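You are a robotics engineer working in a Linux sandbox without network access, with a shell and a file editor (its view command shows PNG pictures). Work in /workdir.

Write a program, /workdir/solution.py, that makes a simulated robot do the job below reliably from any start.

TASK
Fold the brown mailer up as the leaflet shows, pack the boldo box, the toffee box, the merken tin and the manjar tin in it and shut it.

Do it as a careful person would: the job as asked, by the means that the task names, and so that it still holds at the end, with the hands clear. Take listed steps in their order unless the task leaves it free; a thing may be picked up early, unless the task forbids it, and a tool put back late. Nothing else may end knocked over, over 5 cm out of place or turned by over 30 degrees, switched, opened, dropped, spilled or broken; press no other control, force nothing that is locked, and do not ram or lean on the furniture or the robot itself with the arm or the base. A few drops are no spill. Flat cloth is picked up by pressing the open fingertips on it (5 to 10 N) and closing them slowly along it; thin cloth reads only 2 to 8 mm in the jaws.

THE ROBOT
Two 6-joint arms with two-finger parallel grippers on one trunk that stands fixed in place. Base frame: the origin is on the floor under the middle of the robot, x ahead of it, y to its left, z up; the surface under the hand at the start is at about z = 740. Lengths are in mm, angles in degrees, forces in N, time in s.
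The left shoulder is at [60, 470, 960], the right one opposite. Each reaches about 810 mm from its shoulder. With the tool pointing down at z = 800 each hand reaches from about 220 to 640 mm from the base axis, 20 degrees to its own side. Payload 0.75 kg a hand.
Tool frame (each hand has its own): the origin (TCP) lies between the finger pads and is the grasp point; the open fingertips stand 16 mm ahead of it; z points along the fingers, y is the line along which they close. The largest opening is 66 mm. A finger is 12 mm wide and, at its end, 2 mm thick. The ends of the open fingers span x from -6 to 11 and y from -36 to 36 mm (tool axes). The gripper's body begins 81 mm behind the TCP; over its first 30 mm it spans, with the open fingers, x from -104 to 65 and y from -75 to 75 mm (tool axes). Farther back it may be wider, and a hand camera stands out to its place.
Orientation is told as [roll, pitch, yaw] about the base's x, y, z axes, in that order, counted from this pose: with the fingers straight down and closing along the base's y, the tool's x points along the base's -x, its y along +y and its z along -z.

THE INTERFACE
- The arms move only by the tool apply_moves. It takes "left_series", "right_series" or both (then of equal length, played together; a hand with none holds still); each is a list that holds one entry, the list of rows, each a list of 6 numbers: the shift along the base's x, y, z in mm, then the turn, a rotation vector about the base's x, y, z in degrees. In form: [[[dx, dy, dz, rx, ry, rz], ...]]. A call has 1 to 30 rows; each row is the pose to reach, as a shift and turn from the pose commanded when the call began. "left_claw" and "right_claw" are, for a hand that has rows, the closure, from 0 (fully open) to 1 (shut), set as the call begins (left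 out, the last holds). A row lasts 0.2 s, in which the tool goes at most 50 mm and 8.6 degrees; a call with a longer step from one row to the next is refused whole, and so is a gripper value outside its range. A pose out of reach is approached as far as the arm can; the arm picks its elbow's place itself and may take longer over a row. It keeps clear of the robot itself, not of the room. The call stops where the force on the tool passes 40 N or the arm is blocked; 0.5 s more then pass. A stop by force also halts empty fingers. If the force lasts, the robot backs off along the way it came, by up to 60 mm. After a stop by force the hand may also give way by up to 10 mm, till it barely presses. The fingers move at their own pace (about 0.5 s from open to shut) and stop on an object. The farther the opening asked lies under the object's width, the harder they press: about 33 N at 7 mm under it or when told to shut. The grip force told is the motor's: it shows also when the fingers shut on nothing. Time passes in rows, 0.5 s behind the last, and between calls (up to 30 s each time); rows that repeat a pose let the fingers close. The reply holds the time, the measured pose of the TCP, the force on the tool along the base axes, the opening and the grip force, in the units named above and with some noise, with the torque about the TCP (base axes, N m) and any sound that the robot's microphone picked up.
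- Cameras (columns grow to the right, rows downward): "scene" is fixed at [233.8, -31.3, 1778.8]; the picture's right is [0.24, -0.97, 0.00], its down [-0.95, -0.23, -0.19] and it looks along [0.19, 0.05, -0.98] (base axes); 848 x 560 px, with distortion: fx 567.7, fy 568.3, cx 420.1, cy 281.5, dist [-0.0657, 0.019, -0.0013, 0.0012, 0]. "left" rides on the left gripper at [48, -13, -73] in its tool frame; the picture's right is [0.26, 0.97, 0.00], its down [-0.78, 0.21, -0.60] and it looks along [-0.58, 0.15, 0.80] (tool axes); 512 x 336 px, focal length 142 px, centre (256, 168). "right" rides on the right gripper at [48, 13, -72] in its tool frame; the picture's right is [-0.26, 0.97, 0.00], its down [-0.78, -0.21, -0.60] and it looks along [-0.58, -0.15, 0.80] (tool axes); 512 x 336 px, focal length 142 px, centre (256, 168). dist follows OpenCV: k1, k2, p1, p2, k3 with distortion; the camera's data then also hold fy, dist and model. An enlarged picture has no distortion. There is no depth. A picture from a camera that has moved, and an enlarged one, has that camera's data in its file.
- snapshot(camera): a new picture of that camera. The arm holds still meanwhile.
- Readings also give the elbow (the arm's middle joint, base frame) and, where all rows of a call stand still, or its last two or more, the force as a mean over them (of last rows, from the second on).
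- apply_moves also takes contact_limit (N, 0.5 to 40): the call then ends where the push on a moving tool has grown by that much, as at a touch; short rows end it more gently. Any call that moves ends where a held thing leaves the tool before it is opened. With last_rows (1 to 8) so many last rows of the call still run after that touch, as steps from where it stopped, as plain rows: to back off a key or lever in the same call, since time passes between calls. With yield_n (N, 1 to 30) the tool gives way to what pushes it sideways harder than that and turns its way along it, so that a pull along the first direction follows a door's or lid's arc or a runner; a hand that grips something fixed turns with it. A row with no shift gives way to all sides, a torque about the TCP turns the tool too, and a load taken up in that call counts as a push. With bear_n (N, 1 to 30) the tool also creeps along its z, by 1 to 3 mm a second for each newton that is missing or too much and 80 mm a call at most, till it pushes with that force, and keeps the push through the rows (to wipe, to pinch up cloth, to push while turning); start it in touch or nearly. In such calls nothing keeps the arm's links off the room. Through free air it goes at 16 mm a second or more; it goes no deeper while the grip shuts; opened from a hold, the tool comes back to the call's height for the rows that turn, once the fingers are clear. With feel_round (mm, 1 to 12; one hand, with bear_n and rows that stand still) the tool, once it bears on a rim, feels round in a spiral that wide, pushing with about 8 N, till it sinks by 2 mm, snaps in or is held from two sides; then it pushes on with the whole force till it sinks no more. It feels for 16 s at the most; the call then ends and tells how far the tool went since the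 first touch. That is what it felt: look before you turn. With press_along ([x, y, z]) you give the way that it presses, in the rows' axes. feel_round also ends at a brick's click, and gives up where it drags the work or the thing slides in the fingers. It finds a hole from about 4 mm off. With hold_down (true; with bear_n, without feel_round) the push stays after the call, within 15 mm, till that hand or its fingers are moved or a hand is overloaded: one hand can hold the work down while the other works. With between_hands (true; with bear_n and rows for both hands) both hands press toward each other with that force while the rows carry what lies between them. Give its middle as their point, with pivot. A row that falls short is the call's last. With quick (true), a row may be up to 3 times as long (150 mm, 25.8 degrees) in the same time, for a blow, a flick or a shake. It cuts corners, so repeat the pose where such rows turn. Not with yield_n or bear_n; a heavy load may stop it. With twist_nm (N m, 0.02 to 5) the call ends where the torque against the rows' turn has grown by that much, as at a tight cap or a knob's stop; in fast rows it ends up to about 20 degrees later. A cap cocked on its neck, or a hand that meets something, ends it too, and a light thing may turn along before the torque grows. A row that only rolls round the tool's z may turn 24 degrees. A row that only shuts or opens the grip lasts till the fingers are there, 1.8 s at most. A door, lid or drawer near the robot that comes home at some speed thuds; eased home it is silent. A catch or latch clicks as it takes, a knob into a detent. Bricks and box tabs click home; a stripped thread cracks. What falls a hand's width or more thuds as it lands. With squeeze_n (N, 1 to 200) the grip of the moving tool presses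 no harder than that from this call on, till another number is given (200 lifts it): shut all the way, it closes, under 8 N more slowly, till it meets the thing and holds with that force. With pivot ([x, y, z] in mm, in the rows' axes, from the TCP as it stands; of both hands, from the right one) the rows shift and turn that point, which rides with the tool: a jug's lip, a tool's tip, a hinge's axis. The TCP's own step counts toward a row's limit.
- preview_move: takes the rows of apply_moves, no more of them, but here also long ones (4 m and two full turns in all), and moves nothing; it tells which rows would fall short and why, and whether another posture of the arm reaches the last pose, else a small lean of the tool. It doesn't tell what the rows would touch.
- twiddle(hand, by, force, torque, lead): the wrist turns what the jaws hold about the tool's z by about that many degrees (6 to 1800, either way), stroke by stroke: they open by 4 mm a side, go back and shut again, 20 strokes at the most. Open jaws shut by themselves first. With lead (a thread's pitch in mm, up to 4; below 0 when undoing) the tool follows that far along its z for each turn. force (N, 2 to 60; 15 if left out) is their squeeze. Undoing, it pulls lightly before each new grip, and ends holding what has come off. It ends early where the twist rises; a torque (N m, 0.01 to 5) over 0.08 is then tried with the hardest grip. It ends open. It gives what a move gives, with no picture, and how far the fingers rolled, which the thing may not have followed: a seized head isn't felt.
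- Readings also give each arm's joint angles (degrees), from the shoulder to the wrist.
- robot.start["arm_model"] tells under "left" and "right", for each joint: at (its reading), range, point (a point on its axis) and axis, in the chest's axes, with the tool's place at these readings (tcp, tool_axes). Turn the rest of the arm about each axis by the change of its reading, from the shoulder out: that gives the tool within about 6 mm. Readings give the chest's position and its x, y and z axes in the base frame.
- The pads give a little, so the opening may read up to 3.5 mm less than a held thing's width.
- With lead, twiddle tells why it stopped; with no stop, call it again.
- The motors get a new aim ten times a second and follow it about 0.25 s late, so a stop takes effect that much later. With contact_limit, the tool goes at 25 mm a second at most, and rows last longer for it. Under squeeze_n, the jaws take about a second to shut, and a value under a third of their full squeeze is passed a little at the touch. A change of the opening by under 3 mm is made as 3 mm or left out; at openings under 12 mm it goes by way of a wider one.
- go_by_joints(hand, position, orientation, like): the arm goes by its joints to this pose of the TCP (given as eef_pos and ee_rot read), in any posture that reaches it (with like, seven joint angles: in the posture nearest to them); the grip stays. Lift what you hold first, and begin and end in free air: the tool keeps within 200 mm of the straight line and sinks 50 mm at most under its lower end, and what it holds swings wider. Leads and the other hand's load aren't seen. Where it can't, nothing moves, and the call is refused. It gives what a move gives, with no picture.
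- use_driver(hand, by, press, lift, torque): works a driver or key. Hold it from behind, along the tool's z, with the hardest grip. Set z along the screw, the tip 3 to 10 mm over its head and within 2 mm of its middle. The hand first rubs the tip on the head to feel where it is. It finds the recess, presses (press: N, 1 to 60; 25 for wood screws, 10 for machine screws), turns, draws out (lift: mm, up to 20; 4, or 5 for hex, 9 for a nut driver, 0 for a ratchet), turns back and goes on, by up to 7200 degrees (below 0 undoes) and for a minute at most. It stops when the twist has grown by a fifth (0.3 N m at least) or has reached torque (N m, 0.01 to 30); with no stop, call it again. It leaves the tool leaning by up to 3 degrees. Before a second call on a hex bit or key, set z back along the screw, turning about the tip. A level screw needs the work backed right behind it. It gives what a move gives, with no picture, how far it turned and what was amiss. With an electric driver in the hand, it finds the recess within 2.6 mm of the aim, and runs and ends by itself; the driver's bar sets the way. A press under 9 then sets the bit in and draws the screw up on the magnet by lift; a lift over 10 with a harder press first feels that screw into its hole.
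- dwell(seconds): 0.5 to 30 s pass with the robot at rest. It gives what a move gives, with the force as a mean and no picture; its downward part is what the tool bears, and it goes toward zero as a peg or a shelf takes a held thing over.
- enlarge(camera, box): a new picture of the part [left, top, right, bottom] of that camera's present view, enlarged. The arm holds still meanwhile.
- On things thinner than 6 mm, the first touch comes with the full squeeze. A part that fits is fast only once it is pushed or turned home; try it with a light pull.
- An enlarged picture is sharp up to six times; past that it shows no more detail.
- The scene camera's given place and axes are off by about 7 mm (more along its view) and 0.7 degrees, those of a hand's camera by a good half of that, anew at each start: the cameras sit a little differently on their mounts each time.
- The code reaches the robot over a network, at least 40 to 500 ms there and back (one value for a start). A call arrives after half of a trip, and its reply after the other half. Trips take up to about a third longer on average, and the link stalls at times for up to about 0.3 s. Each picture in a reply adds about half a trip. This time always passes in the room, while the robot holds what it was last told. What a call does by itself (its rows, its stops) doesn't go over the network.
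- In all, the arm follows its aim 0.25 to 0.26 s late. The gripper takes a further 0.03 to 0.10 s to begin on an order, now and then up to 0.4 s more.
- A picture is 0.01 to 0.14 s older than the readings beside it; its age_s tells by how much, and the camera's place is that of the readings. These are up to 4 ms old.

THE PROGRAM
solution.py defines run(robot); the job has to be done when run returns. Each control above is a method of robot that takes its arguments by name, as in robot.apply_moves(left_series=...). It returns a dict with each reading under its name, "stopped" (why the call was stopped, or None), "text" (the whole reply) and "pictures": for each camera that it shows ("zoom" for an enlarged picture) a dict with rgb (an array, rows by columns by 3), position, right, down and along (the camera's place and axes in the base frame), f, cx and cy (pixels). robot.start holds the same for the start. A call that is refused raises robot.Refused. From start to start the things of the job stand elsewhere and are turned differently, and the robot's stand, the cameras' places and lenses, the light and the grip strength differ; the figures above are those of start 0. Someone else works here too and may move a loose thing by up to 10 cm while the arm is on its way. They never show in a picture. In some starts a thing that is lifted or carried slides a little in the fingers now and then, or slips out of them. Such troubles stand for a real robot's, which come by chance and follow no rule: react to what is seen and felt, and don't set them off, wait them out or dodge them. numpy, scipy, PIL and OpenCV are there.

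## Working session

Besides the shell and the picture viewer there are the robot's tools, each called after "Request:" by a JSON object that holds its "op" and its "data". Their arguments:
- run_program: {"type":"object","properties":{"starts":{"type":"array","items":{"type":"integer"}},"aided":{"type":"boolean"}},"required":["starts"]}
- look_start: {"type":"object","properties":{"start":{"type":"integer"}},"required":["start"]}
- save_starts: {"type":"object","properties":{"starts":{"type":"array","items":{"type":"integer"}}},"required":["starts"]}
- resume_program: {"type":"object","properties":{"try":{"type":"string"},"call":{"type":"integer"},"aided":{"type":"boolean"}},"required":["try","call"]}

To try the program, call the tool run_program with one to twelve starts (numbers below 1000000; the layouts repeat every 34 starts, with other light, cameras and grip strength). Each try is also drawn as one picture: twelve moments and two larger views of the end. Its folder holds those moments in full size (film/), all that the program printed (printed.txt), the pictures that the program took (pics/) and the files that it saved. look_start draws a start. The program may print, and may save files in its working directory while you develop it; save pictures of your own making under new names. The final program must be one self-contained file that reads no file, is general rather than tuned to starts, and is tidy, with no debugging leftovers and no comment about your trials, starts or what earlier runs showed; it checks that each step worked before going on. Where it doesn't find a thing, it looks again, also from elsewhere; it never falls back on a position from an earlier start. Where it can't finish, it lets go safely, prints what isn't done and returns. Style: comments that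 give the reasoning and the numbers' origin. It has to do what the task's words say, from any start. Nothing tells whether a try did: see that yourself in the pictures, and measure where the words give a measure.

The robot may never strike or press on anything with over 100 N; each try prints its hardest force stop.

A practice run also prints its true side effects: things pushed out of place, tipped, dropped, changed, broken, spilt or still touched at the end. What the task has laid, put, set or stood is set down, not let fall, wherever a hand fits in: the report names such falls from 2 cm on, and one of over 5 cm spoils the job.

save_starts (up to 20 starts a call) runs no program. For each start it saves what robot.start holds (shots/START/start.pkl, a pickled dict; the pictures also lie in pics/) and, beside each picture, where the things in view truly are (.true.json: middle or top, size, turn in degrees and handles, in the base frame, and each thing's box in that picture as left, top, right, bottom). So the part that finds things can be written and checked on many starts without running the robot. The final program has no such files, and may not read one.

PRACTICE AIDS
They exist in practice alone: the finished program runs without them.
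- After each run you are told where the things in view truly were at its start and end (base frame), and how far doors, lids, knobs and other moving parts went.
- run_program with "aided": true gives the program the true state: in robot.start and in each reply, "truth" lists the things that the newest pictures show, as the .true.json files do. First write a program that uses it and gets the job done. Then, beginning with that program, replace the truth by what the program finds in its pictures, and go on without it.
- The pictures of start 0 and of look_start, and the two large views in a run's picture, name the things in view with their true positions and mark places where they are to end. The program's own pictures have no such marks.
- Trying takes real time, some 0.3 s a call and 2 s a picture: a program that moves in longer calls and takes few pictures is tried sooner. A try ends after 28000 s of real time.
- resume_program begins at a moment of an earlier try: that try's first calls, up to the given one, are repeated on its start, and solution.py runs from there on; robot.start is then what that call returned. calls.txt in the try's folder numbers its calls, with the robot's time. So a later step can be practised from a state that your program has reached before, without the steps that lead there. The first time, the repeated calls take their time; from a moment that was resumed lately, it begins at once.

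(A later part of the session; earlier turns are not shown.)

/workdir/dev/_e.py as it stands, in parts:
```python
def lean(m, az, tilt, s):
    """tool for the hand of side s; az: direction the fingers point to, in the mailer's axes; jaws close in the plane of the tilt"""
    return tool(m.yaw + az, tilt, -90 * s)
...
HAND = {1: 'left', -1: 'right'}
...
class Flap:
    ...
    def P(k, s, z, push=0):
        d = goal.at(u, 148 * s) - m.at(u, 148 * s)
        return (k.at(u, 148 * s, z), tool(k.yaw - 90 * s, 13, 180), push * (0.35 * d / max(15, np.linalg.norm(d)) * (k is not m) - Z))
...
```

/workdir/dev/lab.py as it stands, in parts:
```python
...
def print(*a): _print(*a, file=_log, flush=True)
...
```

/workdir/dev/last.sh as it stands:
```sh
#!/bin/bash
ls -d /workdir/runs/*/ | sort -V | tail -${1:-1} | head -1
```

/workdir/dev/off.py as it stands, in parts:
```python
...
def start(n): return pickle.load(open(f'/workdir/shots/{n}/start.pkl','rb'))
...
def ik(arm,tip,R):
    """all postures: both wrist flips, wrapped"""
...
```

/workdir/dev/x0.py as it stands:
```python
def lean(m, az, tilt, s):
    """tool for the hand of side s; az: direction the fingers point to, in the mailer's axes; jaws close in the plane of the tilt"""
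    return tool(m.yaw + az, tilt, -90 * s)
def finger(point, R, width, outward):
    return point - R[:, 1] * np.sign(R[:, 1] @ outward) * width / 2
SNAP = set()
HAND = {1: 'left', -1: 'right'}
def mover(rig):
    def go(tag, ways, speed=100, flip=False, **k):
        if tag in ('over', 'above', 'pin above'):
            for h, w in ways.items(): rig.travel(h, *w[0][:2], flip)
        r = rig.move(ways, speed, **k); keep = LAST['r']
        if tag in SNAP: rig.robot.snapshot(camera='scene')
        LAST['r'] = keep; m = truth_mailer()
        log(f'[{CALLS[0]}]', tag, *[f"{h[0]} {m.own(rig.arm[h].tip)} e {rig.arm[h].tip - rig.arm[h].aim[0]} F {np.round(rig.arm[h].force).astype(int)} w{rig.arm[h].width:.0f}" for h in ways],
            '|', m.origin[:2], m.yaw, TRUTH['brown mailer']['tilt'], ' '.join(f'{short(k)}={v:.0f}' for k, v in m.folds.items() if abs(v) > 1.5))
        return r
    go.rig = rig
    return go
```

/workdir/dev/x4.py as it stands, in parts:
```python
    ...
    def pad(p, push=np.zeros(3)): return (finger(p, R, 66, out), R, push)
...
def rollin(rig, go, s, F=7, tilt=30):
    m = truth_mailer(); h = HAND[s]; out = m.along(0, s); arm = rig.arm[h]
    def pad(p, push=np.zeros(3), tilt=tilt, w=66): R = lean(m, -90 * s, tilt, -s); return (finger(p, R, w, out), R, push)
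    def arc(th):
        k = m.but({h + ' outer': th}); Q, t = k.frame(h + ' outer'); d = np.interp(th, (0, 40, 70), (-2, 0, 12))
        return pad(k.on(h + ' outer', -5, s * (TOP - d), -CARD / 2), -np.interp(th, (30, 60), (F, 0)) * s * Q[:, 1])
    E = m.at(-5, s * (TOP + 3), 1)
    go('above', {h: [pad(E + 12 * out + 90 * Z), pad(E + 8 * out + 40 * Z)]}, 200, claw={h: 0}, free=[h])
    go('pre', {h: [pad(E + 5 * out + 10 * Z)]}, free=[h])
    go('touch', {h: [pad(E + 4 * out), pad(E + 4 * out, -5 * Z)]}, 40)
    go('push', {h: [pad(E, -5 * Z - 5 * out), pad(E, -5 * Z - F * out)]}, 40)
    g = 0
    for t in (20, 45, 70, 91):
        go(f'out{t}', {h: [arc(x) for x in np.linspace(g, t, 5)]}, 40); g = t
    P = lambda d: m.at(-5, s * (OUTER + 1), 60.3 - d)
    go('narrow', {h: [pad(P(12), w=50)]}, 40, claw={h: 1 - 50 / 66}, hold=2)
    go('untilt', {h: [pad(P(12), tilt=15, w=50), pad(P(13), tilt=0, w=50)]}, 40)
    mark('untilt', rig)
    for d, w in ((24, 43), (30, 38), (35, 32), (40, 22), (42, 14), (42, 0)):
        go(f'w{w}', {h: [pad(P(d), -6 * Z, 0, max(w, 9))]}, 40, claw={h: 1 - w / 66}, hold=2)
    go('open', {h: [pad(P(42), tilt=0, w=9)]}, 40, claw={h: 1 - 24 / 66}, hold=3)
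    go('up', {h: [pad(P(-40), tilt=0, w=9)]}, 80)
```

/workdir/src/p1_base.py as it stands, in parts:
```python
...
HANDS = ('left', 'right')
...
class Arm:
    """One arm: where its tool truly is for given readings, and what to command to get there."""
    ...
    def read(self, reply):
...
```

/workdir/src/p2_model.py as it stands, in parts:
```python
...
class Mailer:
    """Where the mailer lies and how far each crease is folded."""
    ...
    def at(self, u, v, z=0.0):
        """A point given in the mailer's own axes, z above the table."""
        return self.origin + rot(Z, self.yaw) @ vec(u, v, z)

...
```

```bash
cd /workdir/dev; for f in b.sh mk.py harness.py dog.py dry.py lg.sh off.py; do echo "## $f"; cat $f; done
```

```text
## b.sh
#!/bin/bash
# b.sh eNN run mark
cd /workdir/dev; cat x[0-9].py $1.py > _e.py; python3 mk.py _e.py $2 $3 && timeout 300 python3 dry.py
## mk.py
"""mk.py experiment.py [rundir mark]: builds ../solution.py"""
import sys,glob,pickle,base64,os
os.chdir('/workdir/dev')
parts=[open(f).read() for f in sorted(glob.glob('../src/p*.py'))]+[open('harness.py').read()]
fix=pickle.load(open('fix.pkl','rb'))
parts.append('FIX = '+repr({s:{h:[round(float(x),3) for x in v] for h,v in d.items()} for s,d in fix.items()})+'\n')
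if len(sys.argv)>2:
    d=sys.argv[2]; d=d if os.path.isdir(d) else glob.glob(f'../runs/{d}*')[0]
    n,b=pickle.load(open(d+'/marks.pkl','rb'))[sys.argv[3]]
    parts.append(f'RESUME = ({n}, {base64.b64encode(b)!r})\n'); print('resume',os.path.basename(d),'call',n)
else: parts.append('RESUME = None\n')
parts+=[open(sys.argv[1]).read(),open('dog.py').read()]
src='\n'.join(parts); compile(src,'solution.py','exec'); open('../solution.py','w').write(src)
## harness.py

# ---------------------------------------------------------------- practice harness
import pickle, base64, traceback, builtins
np.set_printoptions(precision=1, suppress=True, linewidth=220)
_log = open('log.txt', 'w')
def log(*a): builtins.print(*a, file=_log, flush=True)
TRUTH = {}; CALLS = [0]; MARKS = {}; LAST = {}
SHORT = {'left': 'L', 'right': 'R', 'front': 'f', 'back': 'b', 'outer': 'out', 'inner': 'in', 'wall': '', 'lid wing': 'wing', ' flap': '', ' ': ''}
def short(k):
    for a, b in SHORT.items(): k = k.replace(a, b)
    return k
def note_truth(r):
    for t in r.get('truth') or []: TRUTH[t['name'].replace('brown mailer ', '')] = dict(t, call=CALLS[0])
def angles(tag=''):
    if 'brown mailer' not in TRUTH: return
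    m = TRUTH['brown mailer']
    log('   >>', tag, m['centre'], m['yaw'] + 90, 'tilt', m['tilt'], ' '.join(f"{short(k)}={t['now']:.0f}" for k, t in sorted(TRUTH.items()) if abs(t.get('now', 0)) > 0.9))
def show(rig, tag, hs=HANDS, M=None):
    f = (lambda p: p) if M is None else M
    log(f"[{CALLS[0]}] {tag}", *[f"| {h[0]} {f(rig.arm[h].tip)} err {rig.arm[h].tip - rig.arm[h].aim[0]} F {np.round(rig.arm[h].force).astype(int)} w {rig.arm[h].width:.1f}" for h in hs])
class Logged:
    def __init__(s, robot): s._r = robot; s.start = robot.start; s.Refused = robot.Refused; note_truth(robot.start)
    def __getattr__(s, k):
        f = getattr(s._r, k)
        def g(*a, **kw):
            r = f(*a, **kw); CALLS[0] += 1; note_truth(r); LAST['r'] = r
            extra = [l for l in r['text'].split('\n') if l and not l.startswith(('t:', 'stops so far', 'left_', 'right_', 'chest', 'left joints', 'right joints', 'truth', 'picture'))]
            if extra and k not in ('snapshot', 'enlarge'): log(f'   ![{CALLS[0]}]', ' / '.join(extra)[:300])
            return r
        return g
def _flat(o):
    if isinstance(o, Logged) or type(o).__name__ == 'Watched': return ('@robot',)
    if globals().get(type(o).__name__) is type(o): return ('@obj', id(o), type(o).__name__, _flat(o.__dict__))
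    if type(o) is dict: return {k: _flat(v) for k, v in o.items()}
    if type(o) in (list, tuple): return type(o)(_flat(v) for v in o)
    return o
def _build(o, robot, seen):
    if type(o) is tuple and o and isinstance(o[0], str) and o[0] == '@robot': return robot
    if type(o) is tuple and o and isinstance(o[0], str) and o[0] == '@obj':
        if o[1] not in seen:
            c = globals()[o[2]]; seen[o[1]] = x = c.__new__(c); x.__dict__.update(_build(o[3], robot, seen))
        return seen[o[1]]
    if type(o) is dict: return {k: _build(v, robot, seen) for k, v in o.items()}
    if type(o) in (list, tuple): return type(o)(_build(v, robot, seen) for v in o)
    return o
def mark(name, obj):
    """state to resume from"""
    sc = {k: v for k, v in LAST.get('scene', {}).items() if k != 'rgb'}
    MARKS[name] = (CALLS[0], pickle.dumps((_flat(obj), TRUTH, sc)))
    pickle.dump(MARKS, open('marks.pkl', 'wb')); log(f'--- mark {name} at call {CALLS[0]}')
def restore(robot):
    CALLS[0] = RESUME[0]; obj, truth, sc = pickle.loads(base64.b64decode(RESUME[1]))
    TRUTH.update(truth); note_truth(robot.start); LAST['scene'] = sc
    out = _build(obj, robot, {})
    for h, a in getattr(out, 'rig', out).arm.items():
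        a.wrist = a.tcp_axes.T @ (a.tcp - a.points[4]) + TIP; a.parked = a.solve(a.chain, vec(330, 380 * SIDE[h], 950), DOWN, a.zero)
    return out
def zoom(rig, P, half=150):
    p = LAST.get('scene') or rig.robot.start['pictures'].get('scene') or rig.picture('scene'); LAST['scene'] = p
    d = np.array(P) - p['position']; z = d @ p['along']
    c = vec(p['cx'] + p['f'] * (d @ p['right']) / z, p['cy'] + p['f'] * (d @ p['down']) / z); w = half * p['f'] / z
    return rig.take(rig.robot.enlarge(camera='scene', box=[int(c[0] - 1.5 * w), int(c[1] - w), int(c[0] + 1.5 * w), int(c[1] + w)]))['pictures']['zoom']
def true_frame():
    m = TRUTH['brown mailer']; return vec(*m['centre'][:2], 740), rot(Z, m['yaw'] + 90)
def M(u, v, z=0.):
    o, R = true_frame(); return o + R @ vec(u, v, z)
def Mi(p):
    o, R = true_frame(); return R.T @ (p - o)
def guarded(f):
    def run(robot):
        try: f(Logged(robot))
        except Exception: log(traceback.format_exc()[-900:]); builtins.print('EXC', traceback.format_exc()[-200:])
    return run
def truth_mailer():
    m = TRUTH['brown mailer']; f = {}
    for k, t in TRUTH.items():
        if 'now' in t:
            n = k.replace(' wall top', ' top').replace(' wall', '').replace('lid wing', 'wing').replace(' flap', ''); f[n] = t['now']
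    out = Mailer([*m['centre'][:2], 740], m['yaw'] + 90, f)
    for name, e, kids in (('back', 1, ('lid', 'left lid wing', 'right lid wing', 'left back ear', 'right back ear')), ('front', -1, ('left front ear', 'right front ear'))):
        age = TRUTH.get(name + ' wall', {}).get('call', -1)
        for k in kids:
            t = TRUTH.get(k)
            if t and t.get('call', -1) > age and abs(t['now']) < 12 and abs(f.get('lid', 0)) < 3:
                p = out.own(np.array(t['centre'])); age = t['call']; out.folds[name] = np.degrees(np.arctan2(p[2] - 1.4, e * p[0] - FRONT))
    return out
## dog.py

import threading as _th, os as _os, sys as _sys, time as _time, faulthandler as _fh
_inner_run = run
def run(robot):
    """practice only: end the process if it computes for 120 s without a call, or runs past the limit"""
    beat = [_time.time()]; t0 = _time.time()
    class Watched:
        def __getattr__(s, k):
            f = getattr(robot, k)
            if k in ('start', 'Refused'): return f
            def g(*a, **kw):
                beat[0] = None
                try: return f(*a, **kw)
                finally: beat[0] = _time.time()
            return g
    def dog():
        while True:
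            _time.sleep(2); b = beat[0]
            if (b and _time.time() - b > 120) or _time.time() - t0 > globals().get('LIMIT', 900):
                _fh.dump_traceback(file=open('dog.txt', 'w')); _os._exit(3)
    _th.Thread(target=dog, daemon=True).start()
    _inner_run(Watched())
## dry.py
"""dry run of ../solution.py (a resume build) on a kinematic stand-in; catches exceptions and reach errors"""
import os,pickle,base64,copy,sys
os.makedirs('/workdir/tmp/dry',exist_ok=True); os.chdir('/workdir/tmp/dry')
G={'__name__':'sol','DRY':1}; exec(compile(open('/workdir/solution.py').read(),'solution.py','exec'),G); globals().update({k:G[k] for k in ('np','Rotation','rot','DOWN','TIP','HANDS')})
O={}; exec(open('/workdir/dev/off.py').read(),O); WATCH=os.environ.get('WATCH','lid,tuck,wing').split(','); HITS={}
def check(s,h):
    a=s.arm[h]; tip,R=a.true(s.q[h])[:2]; m=G['truth_mailer'](); other=[k for k in HANDS if k!=h][0]
    for c in O['clear'](m,h,tip,R,s.w[h],(other,*s.arm[other].true(s.q[other])[:2],s.w[other]),lim=6).split(', '):
        k,d=c.rsplit(' ',1)
        if k=='hands' and int(d)<25 or 'plate' in k or 'table' in k and not k.startswith('fing') or any(w in k for w in WATCH):
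            key=(G['CALLS'][0]+1,h[0]); HITS.setdefault(key,{}); HITS[key][k]=min(HITS[key].get(k,99),int(d))
class Fake:
    n=0
    class Refused(Exception): pass
    def __init__(s):
        o=G['_build'](pickle.loads(base64.b64decode(G['RESUME'][1]))[0],None,{}); rig=getattr(o,'rig',o); s.arm=rig.arm
        s.cmd={h:(a.command[0]-a.command[1]@TIP,a.command[1]) for h,a in s.arm.items()}; s.w={h:a.width for h,a in s.arm.items()}; s.q={h:a.q for h,a in s.arm.items()}
        s.start=s.reply()
    def reply(s):
        r={'text':'','stopped':None,'pictures':{k:{'position':np.array([0,0,1700.]),'along':np.array([0,0,-1.]),'right':np.array([0,-1.,0]),'down':np.array([-1.,0,0]),'f':500,'cx':0,'cy':0,'rgb':np.zeros((336,512,3),'u1')} for k in('scene','zoom','left','right')}}
        for h,a in s.arm.items():
            p,R=a.chain(s.q[h])[:2]; r[h+'_eef_pos']=p-R@TIP; r[h+'_ee_rot']=Rotation.from_matrix(R@DOWN.T).as_euler('xyz',degrees=True)
            r[h+'_joint angles']=np.insert(s.q[h],2,0); r[h+'_contact_force']=[0,0,0]; r[h+'_wrist_torque']=[0,0,0]; r[h+'_gripper_width']=s.w[h]; r[h+'_grip_force']=0
        return r
    def apply_moves(s,**k):
        for h,a in s.arm.items():
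            if h+'_series' not in k: continue
            p0,R0=s.cmd[h]
            for row in np.array(k[h+'_series'][0]):
                p,R=p0+row[:3],rot(row[3:])@R0; q=a.solve(a.chain,p+R@TIP,R,s.q[h])
                if q is None: print('no ik',h,p); continue
                if np.abs(q-s.q[h]).max()>25: print('fast joints',h,np.round(s.q[h]),np.round(q))
                s.q[h]=q; s.n+=1
                if s.n%2==0: check(s,h)
            s.cmd[h]=(p,R); check(s,h)
            if h+'_claw' in k: s.w[h]=66*(1-k[h+'_claw'])
        return s.reply()
    def go_by_joints(s,hand,position,orientation,like):
        q0=s.q[hand]
        for k in np.linspace(0,1,9)[1:]: s.q[hand]=q0+k*(np.delete(like,2)-q0); check(s,hand)
        s.q[hand]=np.delete(like,2); s.cmd[hand]=(np.array(position),Rotation.from_euler('xyz',orientation,degrees=True).as_matrix()@DOWN); return s.reply()
    def __getattr__(s,k): return lambda *a,**kw: s.reply()
G['Arm'].command_for=lambda a,q,strain,drag: a.chain(q+0*strain)[:2]
G['_inner_run'](Fake())
L=open('log.txt').read().split('\n'); print('\n'.join(l[:150] for l in L[-(4 if any('Traceback' in l or 'Error' in l or 'Failed' in l for l in L) else 2):])); print([l.split()[1] for l in L if l.startswith('[')][-3:])

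tags={int(l[1:l.index(']')]):l.split()[1] for l in L if l.startswith('[')}
for (n,h),d in HITS.items(): print(n,tags.get(n,tags.get(n+1)),h,d)
## lg.sh
#!/bin/bash
# compact log of the last run; $1: extra sed
grep -v "over \|above\|   at\|park\|unpin" $(/workdir/dev/last.sh)/log.txt | sed 's/ e \[[^]]*\]//g; s/  */ /g; s/\[ /[/g; s/ \]/]/g' | cut -c1-190
## off.py
import pickle, glob, numpy as np
exec(''.join(open(f).read() for f in sorted(glob.glob('/workdir/src/p*.py'))))
exec(open('/workdir/dev/x0.py').read())
np.set_printoptions(precision=1, suppress=True, linewidth=200)
def start(n): return pickle.load(open(f'/workdir/shots/{n}/start.pkl','rb'))
def track(arm, poses, q=None, n=12):
    """joints along straight legs; returns list of q or None"""
    q = arm.q if q is None else q; out=[]
    p0,R0 = arm.true(q)[:2]
    for p1,R1 in poses:
        w = rvec(R1@R0.T)
        for k in range(1,n+1):
            q2 = arm.solve(arm.true, p0+(p1-p0)*k/n, rot(w,k/n)@R0, q)
            if q2 is None: out.append(None); return out
            q=q2
        out.append(q); p0,R0=p1,R1
    return out
def boxpts(x0,x1,y0,y1,d0,d1,n=5):
    g=np.array(np.meshgrid(*[np.linspace(0,1,n)]*3)).reshape(3,-1).T; g=g[((g==0)|(g==1)).any(1)]
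    return np.array([x0,y0,-d0])+g*[x1-x0,y1-y0,d0-d1]
def hull(w,hand):
    P={}
    for nm,s in (('fing+',1),('fing-',-1)):
        pts=[]
        for d in (0,4,8,13,19,26,34,42,51,60,74,88):
            hx=np.interp(d,[0,60,68,88],[7,30,30,20]); t=np.interp(d,[0,58,88],[2,27,25])
            pts+=[(x,s*(w/2+y),-d) for x in np.linspace(-hx,hx,5) for y in (0,t/2,t)]
        P[nm]=np.array(pts)
    P['rail']=np.vstack([boxpts(-32,24,y,y+38,88,111,4) for y in (-76,-38,0,38)])
    P['motor']=boxpts(-35,20,-22,22,111,150,4); P['wrist']=boxpts(-28,28,-32,32,150,230)
    P['d405']=np.array([(x,y,-d) for x0,d0,x1,d1 in((-104,110,-55,128),(-107,135,-70,150),(-55,128,-35,135)) for k in np.linspace(0,1,5) for x,d in [(x0+k*(x1-x0),d0+k*(d1-d0))] for y in np.linspace(-24,24,4)])
    c=-13*SIDE[hand]; P['cube']=boxpts(36,63,c-13,c+13,84,108,3)
    return P
def polydist(P,poly):
    a=poly; b=np.roll(poly,-1,0); e=b-a; d=P[:,None]-a
    t=np.clip((d*e).sum(2)/np.maximum((e*e).sum(1),1e-9),0,1); dist=np.linalg.norm(d-t[...,None]*e,axis=2).min(1)
    cr=((a[:,1]>P[:,None,1])!=(b[:,1]>P[:,None,1]))&(P[:,None,0]<a[:,0]+(P[:,None,1]-a[:,1])*e[:,0]/np.where(e[:,1]==0,1e-9,e[:,1]))
    return np.where(cr.sum(1)%2==1,0,dist),np.where(cr.sum(1)%2==1,dist,0)
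def clear(m,hand,tip,R,w,other=None,lim=8):
    out=[]; H={k:tip+p@R.T for k,p in hull(w,hand).items()}
    for k,P in H.items():
        z=P[:,2].min()-740
        if z<lim: out.append(f'{k}/table {z:.0f}')
        pl=np.maximum(P[:,0]-164,P[:,2]-828).min()
        if pl<lim: out.append(f'{k}/plate {pl:.0f}')
        for n in PANELS:
            Q,t=m.frame(n); L=(P-t)@Q; o,i=polydist(L[:,:2],PANELS[n][3]); d=np.hypot(o,L[:,2]).min()-1.4
            ins=o==0
            if ins.any() and L[ins,2].min()<0<L[ins,2].max(): d=-min(-L[ins,2].min(),L[ins,2].max(),i[np.abs(L[:,2])<12].max(initial=0))-1.4
            if d<lim and (t+Q@vec(*PANELS[n][3].mean(0),0))[2]>743: out.append(f'{k}/{n} {d:.0f}')
    if other:
        O=np.vstack([other[1]+p@other[2].T for p in hull(other[3],other[0]).values()]); A=np.vstack(list(H.values()))
        from scipy.spatial import cKDTree; out.append(f'hands {cKDTree(O).query(A)[0].min():.0f}')
    return ', '.join(out)
def ik(arm,tip,R):
    """all postures: both wrist flips, wrapped"""
    q0=arm.solve(arm.true,tip-215*R[:,2]-215*Z,DOWN,arm.q); out=[]
    if q0 is None: return []
    for q4 in (0,60,-60,120,-120):
        for q5 in (50,-40):
            for q6 in (-100,0,100):
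                q=arm.solve(arm.true,tip,R,np.r_[q0[:3],q4,q5,q6])
                if q is not None:
                    q=(q+180)%360-180
                    if not any(np.abs(q-p).max()<8 for p in out): out.append(q)
        if len(out)>1: break
    return [np.round(q).astype(int) for q in sorted(out,key=lambda q:-q[4])]
def scan(arm, poses, flip):
    """follow poses (dense) in one wrist posture; returns text with margins"""
    k=len(poses)//2; qs=[q for q in ik(arm,*poses[k]) if (q[4]<0)==flip and q[2]>0]
    if not qs: return 'no ik'
    out={}
    for seq in (range(k,len(poses)),range(k,-1,-1)):
        q=qs[0].astype(float)
        for i in seq:
            q=arm.solve(arm.true,*poses[i],q)
            if q is None: return f'lost at {i}'
            out[i]=q
    Q=np.array([out[i] for i in range(len(poses))]); mg=np.minimum(Q-arm.range[:,0],arm.range[:,1]-Q).min(0)
    return f'{"ok " if mg.min()>4 and np.abs(Q[:,4]).min()>12 else "BAD"} margin {mg.min():.0f}(q{mg.argmin()+1}) |q5|>{np.abs(Q[:,4]).min():.0f} q3>{Q[:,2].min():.0f}'
def sp(m,e,tau,v,r,th,back=0,spin=-90,s=1):
    a = cross(m.along(e, 0), Z); H = m.at(e * FRONT, s * v, 1.4); R0 = rot(m.along(1, 0), -s * tau) @ tool(m.yaw, 0, spin * s)
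    T = rot(a, th - 90); return (H + T @ (r * Z - back * R0[:, 2]), T @ R0)
def ep(m,e,tau,rad,z,al,back=0,spin=-90,s=1,wall=88):
    """pinch on an ear, folded by al about its crease"""
    nm='back' if e>0 else 'front'; k=m.but({nm:wall}); Q,t=k.frame(nm)
    up=Q@vec(e,0,0); P=k.on(nm,e*(FRONT+z),s*EAR); out=m.along(0,s)
    R0=rot(cross(m.along(e,0),Z),wall-90)@rot(m.along(1,0),-s*tau)@tool(m.yaw,0,spin*s); T=rot(up*e*s,al)
    return P+T@(rad*out-back*R0[:,2]),T@R0
```

View /workdir/tmp/leaf.png

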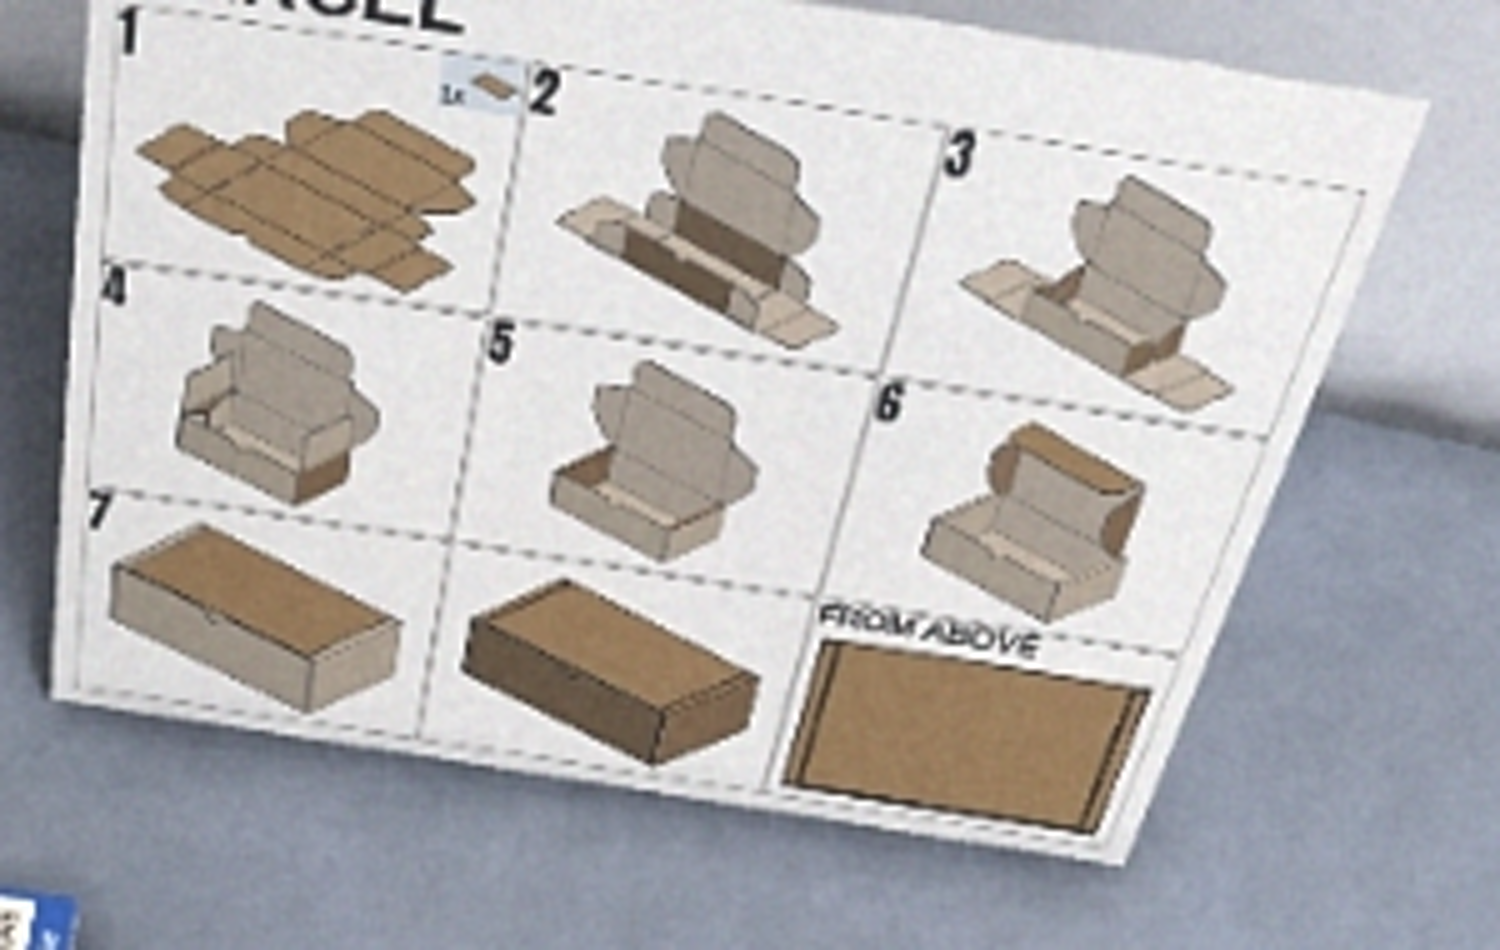

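```bash
cd /workdir/dev; for t in 18 42; do sed -i "s/def rollin(rig, go, s, F=7, tilt=[0-9]*)/def rollin(rig, go, s, F=7, tilt=$t)/" x4.py; echo tilt $t; ./b.sh e25 058 fe; done
```

```text
tilt 18
resume 058_start23 call 134
EXC      ~~~~~~~~~~^^^^^^^^^^^^^^^^^^^^
  File "solution.py", line 311, in travel
    raise Failed(f'the {hand} hand cannot reach {np.round(tip)}')
sol.Failed: the left hand cannot reach [405. 165. 841.]

    raise Failed(f'the {hand} hand cannot reach {np.round(tip)}')
sol.Failed: the left hand cannot reach [405. 165. 841.]


['arc165', 'back', 'up']
tilt 42
resume 058_start23 call 134
EXC ve
    rows = self.plan(ways, speed)
  File "solution.py", line 242, in plan
    raise Failed(f'the {h} hand cannot reach {np.round(pose[0])}')
sol.Failed: the left hand cannot reach [397. 102. 799.]

    raise Failed(f'the {h} hand cannot reach {np.round(pose[0])}')
sol.Failed: the left hand cannot reach [397. 102. 799.]


['out70', 'out91', 'narrow']
```

```bash
cd /workdir/dev; cat > _t.py <<'E'
exec(open('off.py').read())
st=start(23); A={h:Arm(h,st) for h in HANDS}
for org,yaw in (((389,20,740),-8),((330,20,740),0),((330,0,740),0),((330,-30,740),0),((330,40,740),0),((300,0,740),0)):
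  m=Mailer(org,yaw); print(org,yaw)
  for s in (1,):
    a=A[HAND[s]]
    for v,z in ((130,2),(75,50)):
      for tilt in (-10,0,10,20,30,45):
        R=lean(m,-90*s,tilt,-s); print('  ',v,z,tilt,*ik(a,m.at(-5,s*v,z),R))
E
timeout 200 python3 _t.py | head -60
```

```text
(389, 20, 740) -8
   130 2 -10 [  47   44   83   -9   59 -136] [ 47  44  83 171 -59  44]
   130 2 0 [  43   40   90    0   50 -145] [ 43  40  90 180 -50  35]
   130 2 10 [  39   37   96   13   42 -158] [  39   37   96 -167  -42   22]
   130 2 20 [  35   36  101   30   37 -176] [  35   36  101 -150  -37    4]
   130 2 30 [ 31  37 104  50  37 162] [  31   37  104 -130  -37  -18]
   130 2 45 [ 25  41 107  74  45 136] [  25   41  107 -106  -45  -44]
   75 50 -10 [  52   45   69   -8   72 -134] [ 52  45  69 172 -72  46]
   75 50 0 [  48   40   78    0   61 -140] [ 48  40  78 180 -61  40]
   75 50 10 [  45   36   86   10   51 -149] [  45   36   86 -170  -51   31]
   75 50 20 [  41   34   92   24   44 -163] [  41   34   92 -156  -44   17]
   75 50 30 [ 38  34  98  42  40 179] [  38   34   98 -138  -40   -1]
   75 50 45 [ 32  35 103  70  43 150] [  32   35  103 -110  -43  -30]
(330, 20, 740) 0
   130 2 -10 [  54   37   96   -7   54 -122] [ 54  37  97 173 -54  58]
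   130 2 0 [  51   33  104    0   42 -129] [ 51  33 104 180 -42  51]
   130 2 10 [  47   30  112   13   31 -144] [  47   30  112 -167  -31   36]
   130 2 20 [  43   28  118   38   24 -171] [  43   28  118 -142  -24    9]
   130 2 30 [ 39  29 123  72  24 153] [  39   29  123 -108  -24  -27]
   130 2 45 [ 33  33 128 103  38 116] [ 33  33 128 -78 -38 -64]
   75 50 -10 [  58   38   82   -6   67 -120] [ 58  38  82 174 -67  60]
   75 50 0 [  55   33   92    0   55 -125] [ 55  33  92 180 -55  55]
   75 50 10 [  52   29  100    9   43 -134] [  52   29  100 -171  -43   46]
   75 50 20 [  49   26  108   25   33 -151] [  49   26  108 -155  -32   30]
   75 50 30 [  45   25  114   51   27 -178] [  46   25  114 -129  -27    2]
   75 50 45 [ 40  27 121  93  33 136] [ 40  27 121 -87 -33 -44]
(330, 0, 740) 0
   130 2 -10 [  55   39   92   -7   57 -121] [ 55  39  92 173 -57  59]
   130 2 0 [  52   35  100    0   44 -128] [ 52  35 100 180 -44  52]
   130 2 10 [  49   32  108   12   33 -141] [  49   32  108 -168  -33   39]
   130 2 20 [  45   30  114   35   25 -166] [  45   30  114 -145  -25   15]
   130 2 30 [ 41  30 120  70  24 158] [  42   30  120 -110  -24  -22]
   130 2 45 [ 36  34 125 103  36 119] [ 36  34 125 -77 -36 -61]
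   75 50 -10 [  59   41   77   -6   70 -119] [ 59  41  77 174 -70  61]
   75 50 0 [  56   36   87    0   57 -124] [ 56  36  87 180 -57  56]
   75 50 10 [  54   31   96    8   44 -132] [  54   31   96 -172  -44   48]
   75 50 20 [  51   28  104   23   34 -147] [  51   28  104 -157  -34   33]
   75 50 30 [  48   27  111   48   27 -173] [  48   27  111 -132  -27    7]
   75 50 45 [ 43  29 118  93  31 139] [ 43  29 118 -87 -31 -40]
(330, -30, 740) 0
   130 2 -10 [  57   43   84   -6   61 -119] [ 57  43  84 174 -61  61]
   130 2 0 [  55   38   94    0   48 -125] [ 55  38  94 180 -48  55]
   130 2 10 [  52   34  102   11   36 -137] [  52   34  102 -169  -36   43]
   130 2 20 [  48   32  109   31   26 -158] [  48   32  109 -149  -26   22]
   130 2 30 [ 45  32 115  65  23 166] [  45   32  115 -115  -23  -14]
   130 2 45 [ 40  35 121 104  34 123] [ 40  35 121 -76 -34 -57]
   75 50 -10 [  60   46   67   -5   75 -118] [ 60  46  67 175 -75  62]
   75 50 0 [  58   40   79    0   61 -122] [ 58  40  79 180 -61  58]
   75 50 10 [  56   35   89    8   48 -129] [  56   35   89 -172  -47   51]
   75 50 20 [  53   32   97   20   36 -142] [  53   32   97 -160  -36   38]
   75 50 30 [  50   30  105   44   27 -166] [  50   30  105 -136  -27   14]
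   75 50 45 [ 46  31 113  91  29 145] [ 46  31 113 -89 -29 -35]
(330, 40, 740) 0
   130 2 -10 [  52   35  101   -8   52 -123] [ 52  35 101 172 -52  57]
   130 2 0 [  49   31  108    0   40 -131] [ 49  31 108 180 -40  49]
   130 2 10 [  45   28  115   14   30 -147] [  45   28  115 -166  -30   33]
   130 2 20 [  41   27  121   41   23 -176] [  41   27  121 -139  -23    4]
   130 2 30 [ 36  28 126  74  25 148] [  36   28  126 -106  -25  -32]
   130 2 45 [ 29  33 130 101  39 114] [ 29  33 130 -79 -39 -66]
   75 50 -10 [  56   36   88   -6   65 -121] [ 56  36  88 174 -65  59]
```

```bash
cd /workdir/dev; sed -i "s/def rollin(rig, go, s, F=7, tilt=[0-9]*)/def rollin(rig, go, s, F=7, tilt=14)/; s/d = np.interp(th, (0, 40, 70), (-2, 0, 12))/d = np.interp(th, (0, 40, 70), (-2, 0, 9))/; s/pad(P(12), w=50)/pad(P(9), w=50)/; s/\[pad(P(12), tilt=15, w=50), pad(P(13), tilt=0, w=50)\]/[pad(P(13), tilt=0, w=50)]/" x4.py; ./b.sh e25 058 fe
```

```text
resume 058_start23 call 134
EXC ve
    rows = self.plan(ways, speed)
  File "solution.py", line 242, in plan
    raise Failed(f'the {h} hand cannot reach {np.round(pose[0])}')
sol.Failed: the left hand cannot reach [404. 157. 754.]

    raise Failed(f'the {h} hand cannot reach {np.round(pose[0])}')
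sol.Failed: the left hand cannot reach [404. 157. 754.]


['up', 'above', 'pre']
```

```bash
cd /workdir/dev; python3 - <<'E'
s=open('x4.py').read()
s=s.replace("def rollin(rig, go, s, F=7, tilt=14)","def rollin(rig, go, s, F=7, tilt=8)")
s=s.replace("-np.interp(th, (30, 60), (F, 0)) * s * Q[:, 1])","-np.interp(th, (30, 60), (F, 0)) * s * Q[:, 1], np.interp(th, (0, 80), (8, 17)))")
s=s.replace("pad(P(9), w=50)","pad(P(9), tilt=17, w=50)")
open('x4.py','w').write(s)
E
./b.sh e25 058 fe
```

```text
resume 058_start23 call 134
--- mark in at call 187

['w0', 'open', 'up']
173 untilt l {'hands': 24}
175 w43 l {'hands': 23}
176 w38 l {'hands': 23}
178 w32 l {'hands': 24}
```

Request:
{"op": "resume_program", "data": {"try": "058_start23", "call": 134, "aided": true}}

```text
start 23: the program ran to its end; ended at 504 s after 54 calls; force stops 5, the hardest at 51 N; side effects: none; picture: runs/061_start23/film.png
truly, at the start (base frame, mm): brown mailer middle [358.0, -11.0, 741.0], turned -96.0 degrees; boldo box middle [606.0, 305.0, 755.0], turned 84.0 degrees; brown mailer inside top [362.0, -12.0, 743.0], turned -96.0 degrees; toffee box middle [384.0, 352.0, 751.0], turned 166.0 degrees; merken tin middle [440.0, -312.0, 755.0], turned -35.0 degrees; manjar tin middle [524.0, -247.0, 755.0], turned -176.0 degrees; brown mailer left inner wall middle [379.0, 186.0, 741.0], turned to 0.0 degrees (shut 90.0, open 0.0); brown mailer right outer wall middle [343.0, -143.0, 741.0], turned to -0.0 degrees (shut 90.0, open 0.0); brown mailer left wall top middle [376.0, 154.0, 741.0], turned to 0.0 degrees (shut 90.0, open 0.0); brown mailer right wall top middle [340.0, -176.0, 741.0], turned to 0.0 degrees (shut 90.0, open 0.0); brown mailer right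 front ear middle [260.0, -126.0, 741.0], turned to -0.0 degrees (shut 90.0, open 0.0); brown mailer left outer wall middle [372.0, 121.0, 741.0], turned to -0.0 degrees (shut 90.0, open 0.0); brown mailer right inner wall middle [336.0, -208.0, 741.0], turned to 0.0 degrees (shut 90.0, open 0.0); brown mailer right back ear middle [428.0, -145.0, 741.0], turned to 0.0 degrees (shut 90.0, open 0.0); brown mailer left front ear middle [287.0, 122.0, 741.0], turned to -0.0 degrees (shut 90.0, open 0.0); brown mailer left back ear middle [455.0, 104.0, 741.0], turned to 0.0 degrees (shut 90.0, open 0.0)
truly, at the end (base frame, mm): brown mailer middle [395.0, 33.0, 741.0], turned -100.0 degrees; boldo box middle [606.0, 305.0, 755.0], turned 84.0 degrees; brown mailer inside top [399.0, 32.0, 743.0], turned -100.0 degrees; toffee box middle [384.0, 352.0, 751.0], turned 166.0 degrees; merken tin middle [440.0, -312.0, 755.0], turned -35.0 degrees; manjar tin middle [524.0, -247.0, 755.0], turned -176.0 degrees; brown mailer front wall middle [332.0, 43.0, 770.0], turned to 74.4 degrees (shut 90.0, open 0.0); brown mailer right outer wall middle [373.0, -99.0, 742.0], turned to 0.6 degrees (shut 90.0, open 0.0); brown mailer left inner wall middle [415.0, 154.0, 805.0], turned to 41.2 degrees (shut 90.0, open 0.0); brown mailer right front ear middle [311.0, -80.0, 769.0], turned to -1.0 degrees (shut 90.0, open 0.0); brown mailer back wall middle [460.0, 22.0, 770.0], turned to 71.7 degrees (shut 90.0, open 0.0); brown mailer right back ear middle [439.0, -101.0, 768.0], turned to -0.9 degrees (shut 90.0, open 0.0); brown mailer left wall top middle [419.0, 177.0, 784.0], turned to 58.7 degrees (shut 90.0, open 0.0); brown mailer right wall top middle [368.0, -131.0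, 742.0], turned to 0.6 degrees (shut 90.0, open 0.0); brown mailer left lid wing middle [505.0, 129.0, 850.0], turned to -0.3 degrees (shut 90.0, open 0.0); brown mailer left front ear middle [372.0, 143.0, 775.0], turned to 77.1 degrees (shut 90.0, open 0.0)
truly, parts that move: brown mailer left inner wall turns from 90 (shut) to 0 (open) degrees: 0 at the start, 0 to 77.2 on the way, 41.2 at the end; brown mailer right outer wall turns from 90 (shut) to 0 (open) degrees: -0 at the start, -0 to 2.4 on the way, 0.6 at the end; brown mailer left wall top turns from 90 (shut) to 0 (open) degrees: 0 at the start, 0 to 144 on the way, 58.7 at the end; brown mailer right wall top turns from 90 (shut) to 0 (open) degrees: 0 at the start, 0 to 0.6 on the way, 0.6 at the end; brown mailer right front ear turns from 90 (shut) to 0 (open) degrees: -0 at the start, -1.1 to -0 on the way, -1 at the end; brown mailer left outer wall turns from 90 (shut) to 0 (open) degrees: -0 at the start, -0 to 80.4 on the way, 65.4 at the end; brown mailer right inner wall turns from 90 (shut) to 0 (open) degrees: 0 at the start, -0.1 to 0 on the way, -0.1 at the end; brown mailer right back ear turns from 90 (shut) to 0 (open) degrees: 0 at the start, -0.9 to 0 on the way, -0.9 at the end
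EXC ^^^^^^^^^^^^^^^^^^^^^^^^^^^^^^^^^^^^^^^^^^^^
  File "solution.py", line 298, in swing
    raise Failed(f'the {hand} arm was stopped on its way')
<run_path>.Failed: the left arm was stopped on its way
```

```bash
cd /workdir; dev/lg.sh; ls runs/061_start23/pics | head -40
```

```text
[138] pin r [-10.3 -38.1 5.5] F [1 0 18] w0 | [390. 21.] -8.0 0 f=75 b=72 Lfear=77 Lbear=80
[143] pre l [-4.9 194.8 14.] F [0 1 5] w66 | [390. 21.] -8.0 0 f=75 b=72 Lfear=77 Lbear=79
[144] touch l [-6.9 194.9 4.4] F [-5 3 12] w66 | [390. 21.] -8.0 0 f=75 b=72 Lfear=77 Lbear=79
[145] push l [-5.5 190.5 4.9] F [-6 11 3] w66 | [391. 21.] -8.0 0 f=75 b=72 Lfear=77 Lbear=79
[147] arc24 l [-7.7 188.7 25.9] F [1 8 -8] w66 | [391. 20.] -9.0 0 f=75 b=72 Lfear=77 Lbear=79 Lout=4 Ltop=7 Lin=7
[149] arc55 l [-7.7 174.1 49.8] F [0 5 -4] w66 | [391. 20.] -9.0 0 f=75 b=72 Lfear=77 Lbear=79 Lout=2 Ltop=29 Lin=16
[151] arc90 l [-3.3 143.4 52.1] F [-8 10 3] w66 | [391. 20.] -9.0 0 f=75 b=72 Lfear=77 Lbear=79 Lout=8 Ltop=54 Lin=13
[153] arc130 l [-2. 109.6 45.5] F [-7 9 4] w66 | [391. 20.] -9.0 0 f=75 b=72 Lfear=77 Lbear=79 Lout=5 Ltop=105 Lin=13
[155] arc165 l [-1.8 94.8 26.6] F [-7 9 5] w66 | [391. 20.] -9.0 0 f=75 b=72 Lfear=87 Lbear=87 Ltop=140 Lin=12
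[157] back l [-6.6 137.6 53.] F [14 -10 -4] w66 | [391. 20.] -9.0 0 f=75 b=72 Lfear=77 Lbear=80 Ltop=86 Lin=4
[159] up l [-7.4 139.8 114.2] F [0 0 -7] w66 | [391. 20.] -9.0 0 f=75 b=72 Lfear=77 Lbear=80 Ltop=86 Lin=4
--- mark pre at call 159
[161] pre l [-4.6 137. 16.8] F [1 0 5] w66 | [392. 20.] -9.0 0 f=75 b=72 Lfear=77 Lbear=80 Ltop=86 Lin=4
[162] touch l [-8.5 138.2 4.2] F [0 1 10] w66 | [392. 20.] -9.0 0 f=75 b=72 Lfear=75 Lbear=80 Ltop=86 Lin=4
[163] push l [-10.2 128.4 5.1] F [-2 7 4] w66 | [392. 20.] -9.0 0 f=75 b=72 Lfear=75 Lbear=80 Ltop=87 Lin=4
[165] out20 l [-10.2 127.5 21.1] F [8 -2 -9] w66 | [392. 19.] -9.0 0 f=75 b=72 Lfear=75 Lbear=80 Lout=15 Ltop=87 Lin=4
[167] out45 l [-9.2 118.4 41.6] F [-2 5 -8] w66 | [392. 19.] -9.0 0 f=75 b=72 Lfear=75 Lbear=80 Lout=36 Ltop=87 Lin=4
[169] out70 l [-7.1 106.2 55.1] F [-12 16 10] w66 | [395. 18.] -11.0 0 f=75 b=72 Lfear=75 Lbear=79 Lout=52 Ltop=87 Lin=4
[171] out91 l [-6.8 83.7 67.5] F [-9 13 14] w66 | [396. 17.] -12.0 0 f=74 b=72 Lfear=86 Lbear=86 Lout=78 Ltop=79 Lin=3
[172] narrow l [-6.8 87.2 67.2] F [10 -6 5] w63 | [396. 17.] -12.0 0 f=74 b=72 Lfear=84 Lbear=84 Lout=74 Ltop=82 Lin=4
[174] untilt l [-6.5 80.5 59.3] F [-7 8 14] w62 | [396. 17.] -12.0 0 f=74 b=72 Lfear=86 Lbear=97 Lout=80 Ltop=60 Lin=41
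--- mark untilt at call 174
[175] w43 l [-6.1 82. 58.3] F [2 -4 39] w62 | [396. 17.] -12.0 0 f=74 b=72 Lfear=86 Lbear=94 Lout=79 Ltop=58 Lin=44
 ![176] stopped in row 2 (left hand): the force on the tool passed its limit at 47 N (the readings are from after the stop); the commanded pose is now the measured one
[177] w38 l [-6.7 83.3 58.7] F [-9 8 -1] w62 | [396. 17.] -12.0 0 f=74 b=72 Lfear=86 Lbear=92 Lout=78 Ltop=57 Lin=46
 ![178] stopped in row 7 (left hand): the force on the tool passed its limit at 42 N (the readings are from after the stop); the commanded pose is now the measured one
[178] w32 l [-6.5 84.8 58.7] F [-2 2 2] w61 | [397. 16.] -12.0 0 f=74 b=72 Lfear=85 Lbear=89 Lout=77 Ltop=56 Lin=48
 ![179] stopped in row 7 (left hand): the force on the tool passed its limit at 46 N (the readings are from after the stop); the commanded pose is now the measured one
[180] w22 l [-7.6 87.1 58.5] F [-3 3 1] w61 | [399. 15.] -12.0 0 f=74 b=72 Lfear=84 Lbear=84 Lout=75 Ltop=51 Lin=54
 ![181] stopped in row 7 (left hand): the force on the tool passed its limit at 51 N (the readings are from after the stop); the commanded pose is now the measured one
[181] w14 l [-7.1 87.9 58.6] F [-4 3 0] w61 | [399. 15.] -12.0 0 f=74 b=72 Lfear=84 Lbear=83 Lout=74 Ltop=51 Lin=55
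 ![182] stopped in row 8 (left hand): the force on the tool passed its limit at 45 N (the readings are from after the stop); the commanded pose is now the measured one
[183] w0 l [-6.4 89. 58.7] F [-3 3 1] w60 | [399. 14.] -12.0 0 f=74 b=72 Lfear=84 Lbear=83 Lout=73 Ltop=49 Lin=57
[185] open l [-6.5 90.8 57.7] F [-4 1 36] w60 | [400. 13.] -12.0 0 f=74 b=72 Lfear=84 Lbear=83 Lout=72 Ltop=45 Lin=63
[187] up l [-6. 87.5 97.4] F [4 -3 -17] w59 | [394. 32.] -11.0 9 f=74 b=72 Lfear=81 Lbear=80 Lout=65 Ltop=32 Lin=77 Rout=2
--- mark in at call 187
 ![188] stopped (left hand): the held thing left the tool; the commanded pose is now the measured one
Traceback (most recent call last):
 File "solution.py", line 472, in run
 try: f(Logged(robot))
 ~^^^^^^^^^^^^^^^
 File "solution.py", line 725, in run
 File "solution.py", line 298, in swing
 raise Failed(f'the {hand} arm was stopped on its way')
<run_path>.Failed: the left arm was stopped on its way

169_scene.json
169_scene.png
183_scene.json
183_scene.png
185_scene.json
185_scene.png
187_scene.json
187_scene.png
189_scene.json
189_scene.png
191_scene.json
191_scene.png
196_scene.json
196_scene.png
202_scene.json
202_scene.png
204_scene.json
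204_scene.png
206_scene.json
206_scene.png
208_scene.json
208_scene.png
211_scene.json
211_scene.png
214_scene.json
214_scene.png
217_scene.json
217_scene.png
220_scene.json
220_scene.png
222_scene.json
222_scene.png
224_scene.json
224_scene.png
```

```bash
cd /workdir; python3 - <<'E'
from PIL import Image
import glob
fs=sorted(glob.glob('runs/061_start23/film/*'));print(fs)
E
```

```text
['runs/061_start23/film/00_402s.png', 'runs/061_start23/film/01_424s.png', 'runs/061_start23/film/02_429s.png', 'runs/061_start23/film/03_432s.png', 'runs/061_start23/film/04_438s.png', 'runs/061_start23/film/05_463s.png', 'runs/061_start23/film/06_474s.png', 'runs/061_start23/film/07_479s.png', 'runs/061_start23/film/08_486s.png', 'runs/061_start23/film/09_491s.png', 'runs/061_start23/film/10_499s.png', 'runs/061_start23/film/11_504s.png']
```

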